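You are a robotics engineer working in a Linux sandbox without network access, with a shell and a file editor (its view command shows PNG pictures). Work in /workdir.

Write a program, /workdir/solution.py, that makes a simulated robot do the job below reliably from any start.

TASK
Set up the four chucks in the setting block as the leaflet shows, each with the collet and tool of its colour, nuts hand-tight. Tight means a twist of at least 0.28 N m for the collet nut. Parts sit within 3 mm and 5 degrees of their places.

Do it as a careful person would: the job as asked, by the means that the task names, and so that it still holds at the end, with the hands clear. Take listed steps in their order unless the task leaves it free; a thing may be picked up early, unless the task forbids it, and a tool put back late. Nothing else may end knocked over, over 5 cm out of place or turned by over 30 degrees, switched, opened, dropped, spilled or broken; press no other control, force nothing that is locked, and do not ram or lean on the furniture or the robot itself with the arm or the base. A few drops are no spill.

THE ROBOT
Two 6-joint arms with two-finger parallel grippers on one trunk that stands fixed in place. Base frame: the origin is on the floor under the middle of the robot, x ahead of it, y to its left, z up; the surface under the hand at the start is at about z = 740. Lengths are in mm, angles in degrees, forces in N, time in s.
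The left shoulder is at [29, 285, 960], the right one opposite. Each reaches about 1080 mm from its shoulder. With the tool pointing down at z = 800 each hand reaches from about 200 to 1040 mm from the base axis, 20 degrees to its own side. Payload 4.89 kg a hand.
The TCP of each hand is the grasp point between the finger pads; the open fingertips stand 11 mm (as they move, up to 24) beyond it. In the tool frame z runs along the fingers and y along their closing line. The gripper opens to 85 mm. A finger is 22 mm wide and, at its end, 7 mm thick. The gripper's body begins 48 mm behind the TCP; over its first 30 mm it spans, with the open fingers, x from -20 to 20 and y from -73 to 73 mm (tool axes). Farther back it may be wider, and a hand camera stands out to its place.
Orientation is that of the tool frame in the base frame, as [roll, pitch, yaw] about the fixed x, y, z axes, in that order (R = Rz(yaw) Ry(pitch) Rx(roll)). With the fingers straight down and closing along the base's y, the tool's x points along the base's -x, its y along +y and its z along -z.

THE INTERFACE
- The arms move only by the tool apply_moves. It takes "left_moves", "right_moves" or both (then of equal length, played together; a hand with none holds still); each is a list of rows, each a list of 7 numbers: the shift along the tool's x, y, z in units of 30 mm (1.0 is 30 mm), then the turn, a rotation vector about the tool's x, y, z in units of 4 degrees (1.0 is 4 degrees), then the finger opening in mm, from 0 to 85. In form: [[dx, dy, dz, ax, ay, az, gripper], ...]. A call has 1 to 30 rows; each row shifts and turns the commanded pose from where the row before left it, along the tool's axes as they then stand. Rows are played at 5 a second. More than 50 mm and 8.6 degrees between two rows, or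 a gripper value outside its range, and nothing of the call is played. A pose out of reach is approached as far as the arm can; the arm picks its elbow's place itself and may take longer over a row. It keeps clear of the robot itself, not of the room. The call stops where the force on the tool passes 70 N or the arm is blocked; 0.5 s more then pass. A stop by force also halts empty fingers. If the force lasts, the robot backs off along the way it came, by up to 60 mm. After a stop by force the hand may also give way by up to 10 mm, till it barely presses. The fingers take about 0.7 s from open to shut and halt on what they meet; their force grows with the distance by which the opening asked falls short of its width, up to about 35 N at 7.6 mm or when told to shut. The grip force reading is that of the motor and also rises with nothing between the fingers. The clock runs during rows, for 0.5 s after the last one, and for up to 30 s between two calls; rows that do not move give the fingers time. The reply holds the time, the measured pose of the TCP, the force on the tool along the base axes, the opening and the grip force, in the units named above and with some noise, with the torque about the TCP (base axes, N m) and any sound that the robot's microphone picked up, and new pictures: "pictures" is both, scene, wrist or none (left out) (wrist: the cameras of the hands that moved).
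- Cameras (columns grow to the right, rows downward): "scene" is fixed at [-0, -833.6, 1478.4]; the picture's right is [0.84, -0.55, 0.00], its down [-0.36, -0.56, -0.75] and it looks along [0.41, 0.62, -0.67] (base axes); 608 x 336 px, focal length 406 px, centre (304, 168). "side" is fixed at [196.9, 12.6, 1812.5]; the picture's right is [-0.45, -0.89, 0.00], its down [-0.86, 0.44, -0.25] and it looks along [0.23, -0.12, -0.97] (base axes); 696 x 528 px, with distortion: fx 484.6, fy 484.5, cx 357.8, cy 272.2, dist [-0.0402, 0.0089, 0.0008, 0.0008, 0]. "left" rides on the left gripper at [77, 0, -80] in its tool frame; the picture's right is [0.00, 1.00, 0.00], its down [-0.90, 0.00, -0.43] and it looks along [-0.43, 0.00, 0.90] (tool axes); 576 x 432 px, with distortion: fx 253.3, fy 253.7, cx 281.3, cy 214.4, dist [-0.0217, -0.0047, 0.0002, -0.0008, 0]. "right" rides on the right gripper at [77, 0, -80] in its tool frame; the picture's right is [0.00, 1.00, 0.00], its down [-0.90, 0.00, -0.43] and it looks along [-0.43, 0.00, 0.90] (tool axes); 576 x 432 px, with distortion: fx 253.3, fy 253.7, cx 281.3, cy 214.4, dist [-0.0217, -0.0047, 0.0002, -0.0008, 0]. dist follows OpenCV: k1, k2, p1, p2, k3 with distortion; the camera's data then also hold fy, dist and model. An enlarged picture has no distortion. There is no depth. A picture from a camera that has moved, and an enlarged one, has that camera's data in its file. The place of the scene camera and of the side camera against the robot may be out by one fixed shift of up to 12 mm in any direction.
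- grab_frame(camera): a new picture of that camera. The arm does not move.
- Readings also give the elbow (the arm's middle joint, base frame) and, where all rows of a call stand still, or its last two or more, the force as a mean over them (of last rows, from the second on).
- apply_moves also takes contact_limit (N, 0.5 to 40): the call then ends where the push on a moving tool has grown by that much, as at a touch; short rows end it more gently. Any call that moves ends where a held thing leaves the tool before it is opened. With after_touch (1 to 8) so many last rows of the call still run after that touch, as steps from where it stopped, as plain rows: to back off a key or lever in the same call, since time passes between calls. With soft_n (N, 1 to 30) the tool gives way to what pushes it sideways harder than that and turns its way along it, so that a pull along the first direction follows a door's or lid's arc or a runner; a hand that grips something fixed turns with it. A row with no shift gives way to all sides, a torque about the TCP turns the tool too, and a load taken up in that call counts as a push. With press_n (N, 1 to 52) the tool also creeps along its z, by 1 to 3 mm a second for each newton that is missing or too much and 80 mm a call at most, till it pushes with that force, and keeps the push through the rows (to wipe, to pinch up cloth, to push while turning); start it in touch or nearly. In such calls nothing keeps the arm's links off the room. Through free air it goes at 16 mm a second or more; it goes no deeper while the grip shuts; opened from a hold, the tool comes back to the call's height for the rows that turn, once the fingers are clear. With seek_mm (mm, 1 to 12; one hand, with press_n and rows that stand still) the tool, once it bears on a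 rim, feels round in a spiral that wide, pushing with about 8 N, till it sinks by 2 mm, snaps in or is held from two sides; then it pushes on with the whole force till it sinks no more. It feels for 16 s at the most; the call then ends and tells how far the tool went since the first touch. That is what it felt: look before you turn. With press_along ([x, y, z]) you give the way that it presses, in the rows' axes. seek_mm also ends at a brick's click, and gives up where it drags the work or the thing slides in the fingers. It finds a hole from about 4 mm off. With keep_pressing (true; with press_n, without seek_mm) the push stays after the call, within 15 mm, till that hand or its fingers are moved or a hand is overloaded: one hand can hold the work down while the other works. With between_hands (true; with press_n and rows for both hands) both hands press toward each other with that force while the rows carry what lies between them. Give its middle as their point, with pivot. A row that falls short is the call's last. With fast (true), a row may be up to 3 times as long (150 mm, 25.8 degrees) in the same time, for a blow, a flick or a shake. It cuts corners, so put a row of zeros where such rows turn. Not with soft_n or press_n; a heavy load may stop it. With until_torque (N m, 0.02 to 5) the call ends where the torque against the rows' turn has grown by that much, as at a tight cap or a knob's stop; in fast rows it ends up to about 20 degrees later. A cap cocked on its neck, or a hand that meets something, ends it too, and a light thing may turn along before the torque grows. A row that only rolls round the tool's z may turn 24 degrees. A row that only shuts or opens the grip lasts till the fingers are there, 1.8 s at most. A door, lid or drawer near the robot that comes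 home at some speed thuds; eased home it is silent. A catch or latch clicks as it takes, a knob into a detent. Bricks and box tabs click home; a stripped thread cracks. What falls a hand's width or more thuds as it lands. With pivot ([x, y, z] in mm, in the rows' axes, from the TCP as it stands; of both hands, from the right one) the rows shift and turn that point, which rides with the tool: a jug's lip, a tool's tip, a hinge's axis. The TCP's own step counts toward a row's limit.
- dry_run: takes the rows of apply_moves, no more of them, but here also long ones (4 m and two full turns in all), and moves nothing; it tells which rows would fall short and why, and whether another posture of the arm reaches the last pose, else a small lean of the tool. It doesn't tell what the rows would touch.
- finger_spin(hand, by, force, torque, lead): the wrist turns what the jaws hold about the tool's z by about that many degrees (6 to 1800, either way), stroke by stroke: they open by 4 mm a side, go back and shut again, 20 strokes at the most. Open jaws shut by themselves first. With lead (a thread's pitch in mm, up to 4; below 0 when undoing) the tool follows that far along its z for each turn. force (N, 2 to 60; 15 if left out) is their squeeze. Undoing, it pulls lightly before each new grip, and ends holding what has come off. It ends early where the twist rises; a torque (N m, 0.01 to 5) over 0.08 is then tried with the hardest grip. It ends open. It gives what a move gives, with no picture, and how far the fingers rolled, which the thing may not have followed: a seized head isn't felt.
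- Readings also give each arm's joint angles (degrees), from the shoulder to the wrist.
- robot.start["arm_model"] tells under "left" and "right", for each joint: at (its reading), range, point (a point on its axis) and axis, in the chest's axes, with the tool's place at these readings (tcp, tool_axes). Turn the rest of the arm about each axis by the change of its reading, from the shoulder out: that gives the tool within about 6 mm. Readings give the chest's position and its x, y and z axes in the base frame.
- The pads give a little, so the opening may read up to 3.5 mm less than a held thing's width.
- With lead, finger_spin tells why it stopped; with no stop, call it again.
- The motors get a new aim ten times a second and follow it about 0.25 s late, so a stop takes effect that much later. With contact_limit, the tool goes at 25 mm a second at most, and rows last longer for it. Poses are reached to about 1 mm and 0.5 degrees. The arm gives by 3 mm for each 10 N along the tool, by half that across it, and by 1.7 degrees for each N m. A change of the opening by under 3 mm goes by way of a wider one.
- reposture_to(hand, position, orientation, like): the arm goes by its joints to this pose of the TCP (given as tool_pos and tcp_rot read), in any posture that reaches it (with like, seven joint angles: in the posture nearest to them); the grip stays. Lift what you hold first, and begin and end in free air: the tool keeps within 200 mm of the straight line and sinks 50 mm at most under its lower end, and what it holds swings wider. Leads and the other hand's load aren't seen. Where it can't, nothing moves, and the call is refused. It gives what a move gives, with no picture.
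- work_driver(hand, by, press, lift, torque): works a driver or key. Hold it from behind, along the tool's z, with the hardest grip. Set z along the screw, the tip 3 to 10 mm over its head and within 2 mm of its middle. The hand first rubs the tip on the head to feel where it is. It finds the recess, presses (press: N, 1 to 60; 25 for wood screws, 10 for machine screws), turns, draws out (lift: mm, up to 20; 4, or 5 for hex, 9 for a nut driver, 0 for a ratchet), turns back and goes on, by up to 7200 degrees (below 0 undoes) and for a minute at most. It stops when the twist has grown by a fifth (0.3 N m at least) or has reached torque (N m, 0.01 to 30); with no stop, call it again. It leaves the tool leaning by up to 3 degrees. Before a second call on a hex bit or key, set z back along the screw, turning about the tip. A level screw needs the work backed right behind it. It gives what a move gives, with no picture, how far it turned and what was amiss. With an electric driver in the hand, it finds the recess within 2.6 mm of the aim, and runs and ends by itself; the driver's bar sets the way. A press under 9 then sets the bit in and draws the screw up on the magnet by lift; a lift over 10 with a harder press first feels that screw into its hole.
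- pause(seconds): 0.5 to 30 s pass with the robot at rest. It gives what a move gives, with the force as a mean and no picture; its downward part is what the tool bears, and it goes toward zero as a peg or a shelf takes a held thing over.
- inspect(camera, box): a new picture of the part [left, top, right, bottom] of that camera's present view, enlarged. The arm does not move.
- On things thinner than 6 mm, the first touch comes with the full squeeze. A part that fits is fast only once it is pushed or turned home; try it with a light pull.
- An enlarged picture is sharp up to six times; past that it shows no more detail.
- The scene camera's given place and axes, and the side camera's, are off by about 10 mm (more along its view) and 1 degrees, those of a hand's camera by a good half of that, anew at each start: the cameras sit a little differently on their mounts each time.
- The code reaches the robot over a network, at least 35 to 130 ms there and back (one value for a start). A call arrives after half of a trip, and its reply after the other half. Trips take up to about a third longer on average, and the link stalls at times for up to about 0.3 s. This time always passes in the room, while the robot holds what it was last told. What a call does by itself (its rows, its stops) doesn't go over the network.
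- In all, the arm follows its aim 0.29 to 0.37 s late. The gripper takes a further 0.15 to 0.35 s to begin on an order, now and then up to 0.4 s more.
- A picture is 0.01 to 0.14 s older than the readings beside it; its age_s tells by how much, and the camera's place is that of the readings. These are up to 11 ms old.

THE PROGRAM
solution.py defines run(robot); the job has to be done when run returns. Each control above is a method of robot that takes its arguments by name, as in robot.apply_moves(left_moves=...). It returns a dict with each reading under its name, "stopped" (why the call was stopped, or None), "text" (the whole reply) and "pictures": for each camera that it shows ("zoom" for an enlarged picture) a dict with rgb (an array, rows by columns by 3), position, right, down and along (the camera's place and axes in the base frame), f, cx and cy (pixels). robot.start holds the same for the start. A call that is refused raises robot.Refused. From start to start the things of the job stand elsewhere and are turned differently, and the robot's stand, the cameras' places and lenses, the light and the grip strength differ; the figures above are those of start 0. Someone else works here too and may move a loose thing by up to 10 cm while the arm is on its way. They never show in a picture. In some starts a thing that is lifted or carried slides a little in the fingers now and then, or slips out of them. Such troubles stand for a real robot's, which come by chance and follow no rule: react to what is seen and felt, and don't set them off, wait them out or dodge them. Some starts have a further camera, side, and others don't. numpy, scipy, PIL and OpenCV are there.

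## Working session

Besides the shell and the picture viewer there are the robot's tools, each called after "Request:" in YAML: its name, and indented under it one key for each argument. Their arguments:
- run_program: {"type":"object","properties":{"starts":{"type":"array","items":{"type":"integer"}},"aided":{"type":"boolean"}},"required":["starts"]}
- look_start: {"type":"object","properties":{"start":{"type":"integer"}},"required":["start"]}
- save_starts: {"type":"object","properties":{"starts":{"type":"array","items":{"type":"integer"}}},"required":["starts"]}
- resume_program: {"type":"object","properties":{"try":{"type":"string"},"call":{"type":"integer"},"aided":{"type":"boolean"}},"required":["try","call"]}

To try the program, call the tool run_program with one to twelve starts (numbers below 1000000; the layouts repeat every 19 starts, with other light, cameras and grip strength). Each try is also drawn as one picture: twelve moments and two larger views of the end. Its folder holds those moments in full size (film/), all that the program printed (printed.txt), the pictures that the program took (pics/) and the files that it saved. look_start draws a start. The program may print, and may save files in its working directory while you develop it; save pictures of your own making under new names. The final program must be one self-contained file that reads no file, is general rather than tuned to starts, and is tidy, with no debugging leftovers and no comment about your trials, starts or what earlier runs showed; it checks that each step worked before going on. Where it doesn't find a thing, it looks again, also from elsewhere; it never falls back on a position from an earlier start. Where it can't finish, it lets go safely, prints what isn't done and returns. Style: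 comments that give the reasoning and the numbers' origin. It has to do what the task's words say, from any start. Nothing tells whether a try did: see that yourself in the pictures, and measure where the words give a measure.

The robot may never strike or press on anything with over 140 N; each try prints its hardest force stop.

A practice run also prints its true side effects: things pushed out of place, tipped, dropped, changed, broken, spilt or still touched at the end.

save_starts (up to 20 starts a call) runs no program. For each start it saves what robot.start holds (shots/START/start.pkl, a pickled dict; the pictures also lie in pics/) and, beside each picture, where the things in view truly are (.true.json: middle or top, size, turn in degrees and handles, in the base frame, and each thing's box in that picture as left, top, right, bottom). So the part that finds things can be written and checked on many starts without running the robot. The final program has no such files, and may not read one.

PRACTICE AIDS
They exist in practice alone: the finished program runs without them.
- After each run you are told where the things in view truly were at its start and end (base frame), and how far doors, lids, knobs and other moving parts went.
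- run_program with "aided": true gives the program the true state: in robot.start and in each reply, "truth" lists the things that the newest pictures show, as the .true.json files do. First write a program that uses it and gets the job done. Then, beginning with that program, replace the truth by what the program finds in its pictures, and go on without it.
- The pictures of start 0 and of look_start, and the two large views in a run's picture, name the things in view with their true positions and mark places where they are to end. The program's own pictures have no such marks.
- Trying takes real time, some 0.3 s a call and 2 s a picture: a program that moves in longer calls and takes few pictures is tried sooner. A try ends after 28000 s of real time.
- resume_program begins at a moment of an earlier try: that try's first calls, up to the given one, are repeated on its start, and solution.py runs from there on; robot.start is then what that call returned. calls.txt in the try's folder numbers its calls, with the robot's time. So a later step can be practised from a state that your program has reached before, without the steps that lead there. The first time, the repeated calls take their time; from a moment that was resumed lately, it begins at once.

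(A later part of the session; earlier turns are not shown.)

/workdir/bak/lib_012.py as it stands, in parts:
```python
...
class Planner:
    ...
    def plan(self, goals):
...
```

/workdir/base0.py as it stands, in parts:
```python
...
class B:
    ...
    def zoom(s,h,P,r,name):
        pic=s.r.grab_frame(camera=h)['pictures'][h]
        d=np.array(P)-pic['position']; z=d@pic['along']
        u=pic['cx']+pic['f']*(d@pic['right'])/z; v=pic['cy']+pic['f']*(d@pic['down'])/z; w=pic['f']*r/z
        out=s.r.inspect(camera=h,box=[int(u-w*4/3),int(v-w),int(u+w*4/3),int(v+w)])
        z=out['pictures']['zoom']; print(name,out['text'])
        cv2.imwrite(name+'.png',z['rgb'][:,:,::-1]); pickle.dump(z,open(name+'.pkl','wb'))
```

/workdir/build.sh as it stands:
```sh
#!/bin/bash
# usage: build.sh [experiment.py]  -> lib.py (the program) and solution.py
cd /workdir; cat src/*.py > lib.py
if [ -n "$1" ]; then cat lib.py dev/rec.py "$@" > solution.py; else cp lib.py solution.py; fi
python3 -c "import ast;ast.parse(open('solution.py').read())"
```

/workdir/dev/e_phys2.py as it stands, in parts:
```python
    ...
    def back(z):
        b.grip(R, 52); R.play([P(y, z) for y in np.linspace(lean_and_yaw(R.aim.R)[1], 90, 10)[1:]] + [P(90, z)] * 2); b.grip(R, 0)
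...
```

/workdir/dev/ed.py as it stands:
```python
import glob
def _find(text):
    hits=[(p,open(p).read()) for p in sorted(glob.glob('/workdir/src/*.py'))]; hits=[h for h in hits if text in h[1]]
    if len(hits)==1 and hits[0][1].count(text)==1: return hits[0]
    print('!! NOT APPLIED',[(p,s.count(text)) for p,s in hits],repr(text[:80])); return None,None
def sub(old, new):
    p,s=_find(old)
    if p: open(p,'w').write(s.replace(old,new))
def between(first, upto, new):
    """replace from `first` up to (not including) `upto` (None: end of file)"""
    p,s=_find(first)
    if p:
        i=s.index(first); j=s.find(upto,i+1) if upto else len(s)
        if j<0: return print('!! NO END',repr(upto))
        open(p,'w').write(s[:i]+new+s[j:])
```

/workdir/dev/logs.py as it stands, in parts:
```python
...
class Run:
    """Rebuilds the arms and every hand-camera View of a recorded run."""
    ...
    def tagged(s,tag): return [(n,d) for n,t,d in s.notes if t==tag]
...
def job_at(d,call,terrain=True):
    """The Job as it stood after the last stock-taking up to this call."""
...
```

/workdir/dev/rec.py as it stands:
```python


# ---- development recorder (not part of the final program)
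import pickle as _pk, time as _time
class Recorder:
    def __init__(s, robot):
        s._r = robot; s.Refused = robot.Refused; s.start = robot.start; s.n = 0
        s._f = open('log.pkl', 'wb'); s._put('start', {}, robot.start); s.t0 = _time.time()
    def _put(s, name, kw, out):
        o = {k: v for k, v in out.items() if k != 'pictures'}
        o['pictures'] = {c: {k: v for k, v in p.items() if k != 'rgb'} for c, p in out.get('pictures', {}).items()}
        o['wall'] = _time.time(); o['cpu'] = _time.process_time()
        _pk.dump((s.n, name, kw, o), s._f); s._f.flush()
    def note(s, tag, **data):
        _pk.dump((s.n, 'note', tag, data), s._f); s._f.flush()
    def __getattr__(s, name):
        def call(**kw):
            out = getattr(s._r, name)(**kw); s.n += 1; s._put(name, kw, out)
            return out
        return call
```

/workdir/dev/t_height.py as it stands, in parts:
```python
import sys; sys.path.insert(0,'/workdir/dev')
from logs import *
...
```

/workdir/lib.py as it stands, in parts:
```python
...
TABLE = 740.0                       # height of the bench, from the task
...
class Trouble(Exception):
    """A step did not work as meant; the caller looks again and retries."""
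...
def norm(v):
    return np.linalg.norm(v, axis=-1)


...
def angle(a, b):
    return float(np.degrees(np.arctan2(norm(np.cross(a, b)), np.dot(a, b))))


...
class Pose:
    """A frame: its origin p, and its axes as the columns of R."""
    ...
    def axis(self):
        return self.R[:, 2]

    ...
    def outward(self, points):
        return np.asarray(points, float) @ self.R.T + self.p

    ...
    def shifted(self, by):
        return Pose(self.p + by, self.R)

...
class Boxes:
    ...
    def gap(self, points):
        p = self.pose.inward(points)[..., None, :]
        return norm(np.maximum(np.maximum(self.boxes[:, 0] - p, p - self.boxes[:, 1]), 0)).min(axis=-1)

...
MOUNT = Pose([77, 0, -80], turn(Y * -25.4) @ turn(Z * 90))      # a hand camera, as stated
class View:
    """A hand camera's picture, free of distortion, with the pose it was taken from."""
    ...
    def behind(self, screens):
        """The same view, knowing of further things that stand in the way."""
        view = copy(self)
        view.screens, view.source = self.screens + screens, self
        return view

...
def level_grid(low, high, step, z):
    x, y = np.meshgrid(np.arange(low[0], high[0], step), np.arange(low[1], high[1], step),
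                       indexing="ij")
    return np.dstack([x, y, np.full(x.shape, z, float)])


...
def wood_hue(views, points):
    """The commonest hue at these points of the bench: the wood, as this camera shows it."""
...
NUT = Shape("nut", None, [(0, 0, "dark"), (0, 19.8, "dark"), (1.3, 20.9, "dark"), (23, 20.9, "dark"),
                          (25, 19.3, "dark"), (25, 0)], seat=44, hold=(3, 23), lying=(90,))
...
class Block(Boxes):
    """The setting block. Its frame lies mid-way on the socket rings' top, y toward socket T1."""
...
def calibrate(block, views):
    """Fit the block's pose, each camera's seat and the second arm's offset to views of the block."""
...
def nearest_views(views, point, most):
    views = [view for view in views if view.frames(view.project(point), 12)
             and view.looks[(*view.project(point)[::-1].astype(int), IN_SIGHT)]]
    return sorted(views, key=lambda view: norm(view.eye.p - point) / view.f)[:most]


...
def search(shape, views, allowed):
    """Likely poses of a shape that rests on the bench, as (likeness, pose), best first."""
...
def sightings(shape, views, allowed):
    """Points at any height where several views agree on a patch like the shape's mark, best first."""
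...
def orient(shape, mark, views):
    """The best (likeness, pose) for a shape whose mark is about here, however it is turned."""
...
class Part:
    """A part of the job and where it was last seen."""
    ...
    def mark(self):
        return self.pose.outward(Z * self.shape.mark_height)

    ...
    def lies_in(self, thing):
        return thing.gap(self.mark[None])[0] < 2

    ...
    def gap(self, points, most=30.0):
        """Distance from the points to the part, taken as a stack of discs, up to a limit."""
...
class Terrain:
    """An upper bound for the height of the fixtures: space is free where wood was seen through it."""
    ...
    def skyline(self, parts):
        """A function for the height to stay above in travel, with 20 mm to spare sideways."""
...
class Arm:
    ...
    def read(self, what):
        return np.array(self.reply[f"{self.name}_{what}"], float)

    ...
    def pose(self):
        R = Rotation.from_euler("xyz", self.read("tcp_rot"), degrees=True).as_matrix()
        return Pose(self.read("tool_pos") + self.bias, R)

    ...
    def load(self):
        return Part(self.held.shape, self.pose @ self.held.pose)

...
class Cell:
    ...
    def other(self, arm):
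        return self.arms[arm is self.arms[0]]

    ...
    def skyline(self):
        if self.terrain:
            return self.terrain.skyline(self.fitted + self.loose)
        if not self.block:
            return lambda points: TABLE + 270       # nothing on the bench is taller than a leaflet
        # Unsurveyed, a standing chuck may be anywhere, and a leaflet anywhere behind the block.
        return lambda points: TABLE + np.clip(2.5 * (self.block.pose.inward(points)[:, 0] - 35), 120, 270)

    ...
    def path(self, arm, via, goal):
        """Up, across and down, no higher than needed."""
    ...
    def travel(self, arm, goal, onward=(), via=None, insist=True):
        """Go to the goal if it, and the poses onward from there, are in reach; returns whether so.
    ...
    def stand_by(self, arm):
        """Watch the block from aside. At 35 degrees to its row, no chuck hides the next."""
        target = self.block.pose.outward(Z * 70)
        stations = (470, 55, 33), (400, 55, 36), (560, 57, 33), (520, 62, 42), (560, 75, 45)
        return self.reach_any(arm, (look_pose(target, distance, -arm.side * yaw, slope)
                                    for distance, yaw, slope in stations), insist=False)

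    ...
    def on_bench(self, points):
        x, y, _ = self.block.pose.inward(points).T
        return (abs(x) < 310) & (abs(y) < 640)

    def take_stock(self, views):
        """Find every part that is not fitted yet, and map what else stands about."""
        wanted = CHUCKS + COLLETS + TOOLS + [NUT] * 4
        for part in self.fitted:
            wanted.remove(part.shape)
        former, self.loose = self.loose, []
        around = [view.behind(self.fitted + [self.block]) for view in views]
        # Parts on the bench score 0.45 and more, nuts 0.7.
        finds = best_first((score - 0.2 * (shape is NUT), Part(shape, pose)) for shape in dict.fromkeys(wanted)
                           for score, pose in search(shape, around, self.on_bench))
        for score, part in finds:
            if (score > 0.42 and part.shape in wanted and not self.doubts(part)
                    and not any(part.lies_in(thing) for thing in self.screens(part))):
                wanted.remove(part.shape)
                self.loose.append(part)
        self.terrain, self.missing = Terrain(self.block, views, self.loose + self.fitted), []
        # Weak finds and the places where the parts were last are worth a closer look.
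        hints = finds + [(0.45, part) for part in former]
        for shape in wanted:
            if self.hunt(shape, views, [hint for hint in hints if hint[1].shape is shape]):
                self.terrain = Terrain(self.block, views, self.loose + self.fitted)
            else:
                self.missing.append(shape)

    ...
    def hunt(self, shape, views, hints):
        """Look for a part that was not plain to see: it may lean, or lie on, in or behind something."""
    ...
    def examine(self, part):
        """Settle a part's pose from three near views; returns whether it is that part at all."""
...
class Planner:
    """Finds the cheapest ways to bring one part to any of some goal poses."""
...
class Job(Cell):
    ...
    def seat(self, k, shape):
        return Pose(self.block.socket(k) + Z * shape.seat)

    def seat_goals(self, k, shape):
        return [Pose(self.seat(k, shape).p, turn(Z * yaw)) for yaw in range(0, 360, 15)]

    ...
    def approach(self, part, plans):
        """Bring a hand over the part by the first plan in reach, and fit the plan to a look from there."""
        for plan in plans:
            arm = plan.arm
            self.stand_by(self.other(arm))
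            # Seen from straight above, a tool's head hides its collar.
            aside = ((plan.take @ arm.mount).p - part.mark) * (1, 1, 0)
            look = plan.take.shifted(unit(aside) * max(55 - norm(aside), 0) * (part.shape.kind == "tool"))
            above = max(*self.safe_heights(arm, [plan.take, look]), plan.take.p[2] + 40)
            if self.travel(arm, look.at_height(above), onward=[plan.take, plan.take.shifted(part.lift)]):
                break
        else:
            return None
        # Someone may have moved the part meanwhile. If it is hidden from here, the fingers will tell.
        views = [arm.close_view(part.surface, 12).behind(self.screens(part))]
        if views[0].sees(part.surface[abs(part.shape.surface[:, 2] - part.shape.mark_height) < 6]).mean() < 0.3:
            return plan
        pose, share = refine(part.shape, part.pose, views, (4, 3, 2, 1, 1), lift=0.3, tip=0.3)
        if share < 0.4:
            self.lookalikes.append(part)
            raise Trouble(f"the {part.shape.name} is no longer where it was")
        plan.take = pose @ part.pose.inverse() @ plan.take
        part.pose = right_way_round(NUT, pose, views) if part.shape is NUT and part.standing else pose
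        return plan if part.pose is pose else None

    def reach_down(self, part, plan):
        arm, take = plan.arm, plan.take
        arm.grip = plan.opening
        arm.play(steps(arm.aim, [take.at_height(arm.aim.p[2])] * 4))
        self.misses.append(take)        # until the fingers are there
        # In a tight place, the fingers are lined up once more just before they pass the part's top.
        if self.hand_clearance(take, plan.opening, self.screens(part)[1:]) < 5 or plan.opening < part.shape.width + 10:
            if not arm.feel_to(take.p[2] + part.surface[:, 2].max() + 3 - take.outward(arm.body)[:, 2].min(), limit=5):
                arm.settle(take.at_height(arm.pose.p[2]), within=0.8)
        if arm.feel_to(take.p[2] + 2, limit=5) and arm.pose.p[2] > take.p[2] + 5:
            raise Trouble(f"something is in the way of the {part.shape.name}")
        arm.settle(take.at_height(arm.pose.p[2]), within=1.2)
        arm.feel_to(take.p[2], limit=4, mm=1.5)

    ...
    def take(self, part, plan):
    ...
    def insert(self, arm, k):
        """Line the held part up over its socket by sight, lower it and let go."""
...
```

```bash
cd /workdir && cp lib.py bak/lib_026.py && cat > /tmp/e.py <<'E'
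import sys; sys.path.insert(0,'/workdir/dev')
from ed import *
sub('''        if share < 0.4:
            self.lookalikes.append(part)
            raise Trouble(f"the {part.shape.name} is no longer where it was")
''','''        if share < 0.4:
            plan.take = plan.take.shifted(self.second_look(arm, part))
            return plan
''')
sub('''    def reach_down(self, part, plan):
''','''    def second_look(self, arm, part):
        """A rack can hide a part from the hand over it, so look from other sides and then come back.

        Returns how far the part stands off the place on record.
        """
        hover, recorded = arm.aim, copy(part)
        self.lookalikes.append(recorded)
        found = self.examine(part) and angle(part.pose.axis, recorded.pose.axis) < 10
        shift, part.pose = (part.mark - recorded.mark) * (1, 1, 0), recorded.pose
        if not found or norm(shift) > 6:
            raise Trouble(f"the {part.shape.name} is no longer where it was")
        self.stand_by(self.other(arm))
        if not self.travel(arm, hover):
            raise Trouble(f"the hand cannot get back over the {part.shape.name}")
        part.pose = part.pose.shifted(shift)
        return shift

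    def reach_down(self, part, plan):
''')
E
python3 /tmp/e.py && ./build.sh && diff bak/lib_026.py solution.py; awk 'length>120' solution.py | wc -l
cat > /tmp/t.py <<'E'
import sys; sys.path.insert(0,'/workdir/dev')
from logs import *
from lib import *
# replay start 301's own pictures through calibrate, approach and second_look
d='/workdir/runs/026_start301/pics/'
r,j=job_at('024_start282',446)
class Z0(View):
    def __init__(s,n,arm):
        p=json.load(open(d+'%03d_zoom.json'%n)); p['rgb']=cv2.imread(d+'%03d_zoom.png'%n)[...,::-1]
        R=Rotation.from_matrix(np.array([p['right'],p['down'],p['along']]).T).as_matrix()@MOUNT.R.T
        arm.reply=dict(arm.reply); arm.reply[arm.name+'_tool_pos']=np.array(p['position'])-R@MOUNT.p; arm.reply[arm.name+'_opening']=85
        View.__init__(s,p,arm)
ns=sorted(int(f.split('/')[-1].split('_')[0]) for f in glob.glob(d+'*zoom.png'))
right,left=j.arms
for a in j.arms: a.mount,a.bias=MOUNT,np.zeros(3)
blk=[Z0(n,right) for n in ns[16:23]]+[Z0(n,left) for n in ns[39:46]]
print('cal',calibrate(j.block,blk),j.block.pose.p)
G=j.block.pose.outward(level_grid((-260,-450),(0,450),15,TABLE-Block.TOP)).reshape(-1,3)
left.wood=wood_hue([Z0(n,left) for n in ns[23:39]],G)
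j.loose=[p for p in j.loose if p.shape.kind in('nut','tool')]
for series in ((1093,1204,1207,1210),(2446,2434,2437,2441)):
    part=min((p for p in j.loose if p.shape is NUT),key=lambda p:norm(p.mark-[522,65,752])); part.pose=Pose([523.5,64,740])
    plans=Planner(j,part,j.seat_goals(0,NUT)).plans()
    it=iter(series)
    left.close_view=lambda *a:Z0(next(it),left)
    j.travel=lambda *a,**k:True; j.stand_by=lambda a:True; j.look_at=lambda *a:True
    p=j.approach(part,plans); print(p.arm.name,p.take.p,part.pose.p,part.pose.axis,list(it))
E
python3 /tmp/t.py
```

```text
1826,1827c1826,1827
<             self.lookalikes.append(part)
<             raise Trouble(f"the {part.shape.name} is no longer where it was")
---
>             plan.take = plan.take.shifted(self.second_look(arm, part))
>             return plan
1830a1831,1847
> 
>     def second_look(self, arm, part):
>         """A rack can hide a part from the hand over it, so look from other sides and then come back.
> 
>         Returns how far the part stands off the place on record.
>         """
>         hover, recorded = arm.aim, copy(part)
>         self.lookalikes.append(recorded)
>         found = self.examine(part) and angle(part.pose.axis, recorded.pose.axis) < 10
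>         shift, part.pose = (part.mark - recorded.mark) * (1, 1, 0), recorded.pose
>         if not found or norm(shift) > 6:
>             raise Trouble(f"the {part.shape.name} is no longer where it was")
>         self.stand_by(self.other(arm))
>         if not self.travel(arm, hover):
>             raise Trouble(f"the hand cannot get back over the {part.shape.name}")
>         part.pose = part.pose.shifted(shift)
>         return shift
0
cal 0.7805714285714286 [ 529.69 -170.78  811.73]
left [521.64  64.4  765.4 ] [521.64  64.4  740.  ] [0. 0. 1.] []
left [521.02  64.29 765.4 ] [521.02  64.29 740.  ] [ 0. -0.  1.] [2434, 2437, 2441]
```

```bash
cd /workdir && cat > /tmp/t2.py <<'E'
exec(open('/tmp/t.py').read().split("j.loose=[p for p")[0])
right.wood=wood_hue([Z0(n,right) for n in ns[:16]],G)
J={n:json.load(open(d+'%03d_zoom.json'%n)) for n in ns}
sv=[n for n in ns if abs(J[n]['f']-J[ns[0]]['f'])<3 and abs(J[n]['cy']-J[ns[0]]['cy'])<6]
groups=[[sv[0]]]
for n in sv[1:]:
    if n-groups[-1][-1]>14: groups.append([])
    groups[-1].append(n)
print([(g[0],g[-1],len(g)) for g in groups])
def arm_of(g):
    h=len(g)//2
    y=lambda ns:np.mean([J[n]['position'][1] for n in ns])
    return [right]*h+[left]*(len(g)-h) if y(g[:h])<y(g[h:]) else [left]*h+[right]*(len(g)-h)
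for k in (1,2,3): j.stacks[k].append(Part(NUT,j.seat(k,NUT).shifted(Z*-3)))
j.loose=[p for p in j.loose if p.shape.kind=='tool']
for g in [g for g in groups if g[0]>1700][:2]:
    views=[Z0(n,a) for n,a in zip(g,arm_of(g))]
    around=[v.behind(j.fitted+[j.block]) for v in views]
    print(g[0],'search',[(round(float(s),2),p.p.round()) for s,p in search(NUT,around,j.on_bench)][:6])
    j.terrain=Terrain(j.block,views,j.loose+j.fitted)
    vs=[v.behind(j.loose+j.fitted) for v in views]; sky=j.terrain.skyline([])
    marks=sightings(NUT,vs,lambda P:j.on_bench(P)&(sky(P)<TABLE+150)&(j.block.gap(P)>2))
    print('  marks',len(marks),[m.round() for m in marks][:20])
    for m in marks[:10]:
        s,p=orient(NUT,m,nearest_views(vs,m,3)); print('   ',round(float(s),2),Part(NUT,p).mark.round(),p.axis.round(1))
E
python3 /tmp/t2.py
```

```text
cal 0.7805714285714286 [ 529.69 -170.78  811.73]
[(13, 44, 8), (74, 105, 8), (449, 513, 16), (558, 621, 16), (703, 766, 16), (797, 860, 16), (895, 958, 16), (990, 1053, 16), (1105, 1168, 16), (1227, 1290, 16), (1340, 1420, 20), (1440, 1452, 4), (1644, 1680, 10), (1695, 1735, 10), (1760, 1772, 4), (1818, 1928, 24), (1975, 2056, 20), (2075, 2087, 4), (2138, 2240, 24), (2286, 2370, 20), (2389, 2401, 4), (2457, 2519, 16), (2566, 2663, 24), (2710, 2790, 20), (2809, 2821, 4), (2868, 2953, 20), (2972, 2984, 4), (3035, 3115, 20), (3134, 3146, 4)]
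1760 search [(0.49, array([ 351., -317.,  761.])), (0.47, array([ 428., -384.,  761.])), (0.45, array([ 441., -385.,  741.])), (0.41, array([ 753., -137.,  763.])), (0.4, array([ 350., -328.,  740.])), (0.36, array([ 339., -334.,  761.]))]
  marks 2 [array([ 342., -317.,  767.]), array([ 306., -289.,  812.])]
    0.65 [ 335. -320.  777.] [0.8 0.1 0.6]
    0.42 [ 313. -284.  817.] [-0.9  0.  -0.4]
1818 search [(0.57, array([522.,  64., 740.])), (0.53, array([ 449., -506.,  757.])), (0.38, array([ 580., -742.,  741.])), (0.36, array([ 585., -652.,  740.])), (0.36, array([508.,  64., 758.])), (0.36, array([ 574., -651.,  762.]))]
  marks 101 [array([ 349., -337.,  746.]), array([ 349., -390.,  749.]), array([ 447., -660.,  749.]), array([643., -95., 791.]), array([ 431., -492.,  776.]), array([ 439., -414.,  755.]), array([ 437., -439.,  752.]), array([ 349., -364.,  746.]), array([634., -62., 800.]), array([ 444., -513.,  746.]), array([ 651., -140.,  782.]), array([ 577., -658.,  791.]), array([ 349., -492.,  746.]), array([ 409., -432.,  860.]), array([491., -28., 881.]), array([ 693., -300.,  806.]), array([ 343., -393.,  875.]), array([ 496., -607.,  917.]), array([ 349., -439.,  746.]), array([450., -19., 905.])]
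    0.55 [ 345. -331.  745.] [-1.  -0.  -0.1]
    0.43 [ 344. -377.  761.] [ 1.  -0.  -0.1]
    0.29 [ 439. -656.  748.] [ 0.8 -0.1  0.5]
    0.25 [641. -91. 791.] [0.8 0.5 0.3]
    0.45 [ 437. -502.  761.] [ 1.  -0.1 -0.1]
    0.51 [ 434. -409.  760.] [-1.  -0.  -0.1]
    0.51 [ 440. -444.  761.] [ 0.9 -0.   0.5]
    0.46 [ 344. -360.  760.] [-1.   0.   0.1]
    0.24 [635. -70. 803.] [-0.8  0.  -0.6]
    0.59 [ 437. -506.  759.] [ 1.  -0.  -0.1]
```

```bash
cd /workdir && cat > /tmp/t3.py <<'E'
import sys; sys.path.insert(0,'/workdir/dev')
from logs import *
from lib import *
import os,re
cv2.setNumThreads(1)
ds=[d for d in sorted(os.listdir('/workdir/runs')) if d[:3] in('014','015','019','022','024','025') and os.path.exists(f'/workdir/runs/{d}/log.pkl')]
for d in ds[int(sys.argv[1])::2]:
    try:
        r=Run('/workdir/runs/'+d); n=r.tagged('state')[0][0]
        r,j=job_at(d,n,False)
    except Exception as e: print(d,'skip',repr(e)[:50]); continue
    F=search(NUT,[v.behind([j.block]) for v in j.sv],j.on_bench)
    nuts=[p for p in j.loose if p.shape is NUT]; T=[]; W=[]; seen=[]
    for s,p in F:
        q=Part(NUT,p); hit=[x for x in j.loose if q.lies_in(x)]
        if hit and hit[0].shape is NUT and hit[0] not in seen: T.append('%.2f'%s); seen.append(hit[0])
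        elif not hit: W.append('%.2f%s'%(s,'s' if q.on_end else 'l'))
    print(d,'L%d'%(int(d.split('start')[1])%19),' '.join(T),'|',' '.join(W[:5]),flush=True)
E
export OMP_NUM_THREADS=1 OPENBLAS_NUM_THREADS=1; (timeout 280 python3 /tmp/t3.py 0 > /tmp/a0 2>&1 &  timeout 280 python3 /tmp/t3.py 1 > /tmp/a1 2>&1; wait); cat /tmp/a0 /tmp/a1 | sort -k2,2V
```

```text
014_start209 L0 0.95 0.95 0.94 0.92 | 0.43s
019_start247 L0 0.95 0.94 0.93 0.88 | 0.47l
022_start266 L0 0.95 0.95 0.92 0.85 | 0.32l
025_start285 L0 0.91 0.89 0.88 0.83 | 0.49l
015_start229 L1 0.95 0.82 0.82 0.77 | 0.49l 0.40l 0.40l
019_start248 L1 0.97 0.90 0.87 0.87 | 0.46s 0.41l 0.40l 0.35l 0.31l
022_start267 L1 0.95 0.86 0.81 0.80 | 0.43s 0.40l
025_start286 L1 0.87 0.82 0.78 0.77 | 0.43s 0.38l 0.36l
014_start211 L2 0.98 0.97 0.81 0.78 | 0.47l 0.43s 0.37l 0.35l
019_start249 L2 0.94 0.93 0.81 0.76 | 0.45l 0.42l
022_start268 L2 0.93 0.91 0.72 0.72 | 0.41s 0.38l
025_start287 L2 0.97 0.94 0.82 0.78 | 0.47l 0.37l
014_start212 L3 0.94 0.89 0.88 0.83 | 0.40l 0.35l
019_start250 L3 0.99 0.96 0.92 0.91 | 0.49l 0.45l 0.42l 0.39l
022_start269 L3 0.99 0.89 0.88 0.87 | 0.38s 0.26l
025_start288 L3 0.98 0.96 0.93 0.90 | 0.39s 0.37l
015_start232 L4 0.96 0.95 0.95 0.87 | 0.44l 0.43l
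019_start251 L4 0.97 0.96 0.96 0.90 | 0.38l
022_start270 L4 0.91 0.90 0.90 0.82 | 0.51l
025_start289 L4 0.89 0.89 0.89 0.84 | 0.37l 0.30l
015_start233 L5 0.95 0.92 0.90 0.89 | 0.43l 0.36l 0.36l 0.24l
019_start252 L5 0.91 0.88 0.82 0.77 | 0.43l 0.41s
025_start290 L5 0.98 0.89 0.89 0.85 | 0.43l 0.37l
015_start234 L6 0.96 0.95 0.94 0.86 | 0.42s 0.37s
019_start253 L6 0.97 0.95 0.94 0.85 | 0.43l 0.41s 0.40l 0.37l
014_start216 L7 0.95 0.89 0.87 0.82 | 0.46s 0.44s 0.36l
019_start254 L7 0.95 0.85 0.83 0.83 | 0.43l 0.38l 0.32l
025_start292 L7 0.95 0.89 0.88 0.88 | 0.42l 0.40s 0.34l
015_start236 L8 0.96 0.95 0.94 0.92 | 0.45l 0.41l 0.36l 0.32l
019_start255 L8 0.93 0.89 0.89 0.82 | 0.46l 0.40l 0.40s
015_start237 L9 0.95 0.92 0.91 0.89 | 0.39l 0.37l
019_start256 L9 0.95 0.92 0.91 0.88 | 0.50l 0.43l 0.42s 0.40s 0.39s
014_start219 L10 0.99 0.96 0.94 0.93 | 0.43s 0.43s 0.30l
019_start257 L10 0.98 0.96 0.94 0.91 | 0.43l 0.41l 0.40s 0.38l 0.23l
025_start295 L10 0.96 0.88 0.87 0.86 | 0.43l
014_start220 L11 0.94 0.93 0.90 0.79 | 0.48l 0.47s 0.27l
019_start258 L11 0.95 0.94 0.91 0.83 | 0.40l
015_start240 L12 0.93 0.90 0.90 0.89 | 0.39l 0.34l 0.31l 0.30l
022_start259 L12 0.93 0.90 0.90 0.89 | 0.40l 0.39l
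014_start222 L13 0.92 0.88 0.88 0.87 | 0.46s 0.44s 0.43l 0.43s
022_start260 L13 0.96 0.92 0.92 0.91 | 
025_start298 L13 0.92 0.89 0.87 0.86 | 0.48l 0.47l
015_start242 L14 0.93 0.86 0.85 0.82 | 0.33s 0.31l
022_start261 L14 0.97 0.95 0.91 0.87 | 0.45l 0.43l 0.42s
014_start224 L15 0.97 0.88 0.85 0.79 | 0.46l 0.44s 0.41s 0.39s 0.28l
015_start243 L15 0.94 0.91 0.87 0.74 | 0.46l 0.43s 0.36s
022_start262 L15 0.91 0.90 0.85 0.75 | 0.33l 0.31s
024_start281 L15 0.95 0.90 0.87 0.79 | 0.49l 0.47l 0.44l 0.34l
025_start300 L15 0.97 0.95 0.93 0.81 | 0.42l 0.36l 0.33s
014_start225 L16 0.98 0.92 0.85 0.84 | 0.44s 0.42s 0.36l
022_start263 L16 0.95 0.88 0.85 0.70 | 0.47l 0.38l 0.31l
024_start282 L16 0.98 0.97 0.89 0.72 | 0.43s 0.37l 0.31l
014_start226 L17 0.94 0.93 0.93 0.90 | 0.34l
022_start264 L17 0.97 0.95 0.94 0.91 | 0.44l 0.42l
025_start283 L17 0.96 0.94 0.94 0.92 | 0.46l 0.44l 0.42l 0.39l 0.37l
015_start246 L18 0.96 0.95 0.95 0.81 | 0.46s 0.43l 0.41l
022_start265 L18 0.95 0.92 0.89 0.78 | 0.43s 0.31s
025_start284 L18 0.93 0.90 0.83 0.77 | 0.39l
```

```bash
cd /workdir && cat > /tmp/e.py <<'E'
import sys; sys.path.insert(0,'/workdir/dev')
from ed import *
sub('''        # Parts on the bench score 0.45 and more, nuts 0.7.
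''','''        # Parts on the bench score 0.45 and more. Nuts score 0.7, but a dark rack gets up to 0.5 as one.
''')
sub('''        hints = finds + [(0.45, part) for part in former]
        for shape in wanted:
            if self.hunt(shape, views, [hint for hint in hints if hint[1].shape is shape]):
''','''        finds += [(0.45, part) for part in former]
        for shape in wanted:
            hints = [(score + 0.2 * (shape is NUT), part) for score, part in finds if part.shape is shape]
            if self.hunt(shape, views, hints):
''')
E
python3 /tmp/e.py && ./build.sh && diff bak/lib_026.py solution.py | head -24; awk 'length>120' solution.py | wc -l
cat > /tmp/t4.py <<'E'
import sys; sys.path.insert(0,'/workdir/dev')
from logs import *
from lib import *
r,j=job_at('024_start282',446)
true=min((p for p in j.loose if p.shape is NUT),key=lambda p:norm(p.mark-[522,65,752]))
for nd in (0,1,2):
    j.lookalikes=[true]*nd; order=[]
    def ex(p): order.append(p.mark.round()); return p.lies_in(true)
    j.examine=ex; j.take_stock(j.sv); print(nd,len(j.loose),order)
E
python3 /tmp/t4.py; python3 /tmp/t.py; cp solution.py bak/final_candidate_027.py; md5sum solution.py
```

```text
1436c1436
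<         # Parts on the bench score 0.45 and more, nuts 0.7.
---
>         # Parts on the bench score 0.45 and more. Nuts score 0.7, but a dark rack gets up to 0.5 as one.
1446c1446
<         hints = finds + [(0.45, part) for part in former]
---
>         finds += [(0.45, part) for part in former]
1448c1448,1449
<             if self.hunt(shape, views, [hint for hint in hints if hint[1].shape is shape]):
---
>             hints = [(score + 0.2 * (shape is NUT), part) for score, part in finds if part.shape is shape]
>             if self.hunt(shape, views, hints):
1826,1827c1827,1828
<             self.lookalikes.append(part)
<             raise Trouble(f"the {part.shape.name} is no longer where it was")
---
>             plan.take = plan.take.shifted(self.second_look(arm, part))
>             return plan
1830a1832,1848
> 
>     def second_look(self, arm, part):
>         """A rack can hide a part from the hand over it, so look from other sides and then come back.
> 
0
0 16 []
1 16 [array([522.,  65., 751.])]
2 16 [array([ 351., -329.,  752.]), array([522.,  65., 751.])]
cal 0.7805714285714286 [ 529.69 -170.78  811.73]
left [521.64  64.4  765.4 ] [521.64  64.4  740.  ] [0. 0. 1.] []
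left [521.02  64.29 765.4 ] [521.02  64.29 740.  ] [ 0. -0.  1.] [2434, 2437, 2441]
366977ad9399f6dae5d5ad01ae551236  solution.py
```

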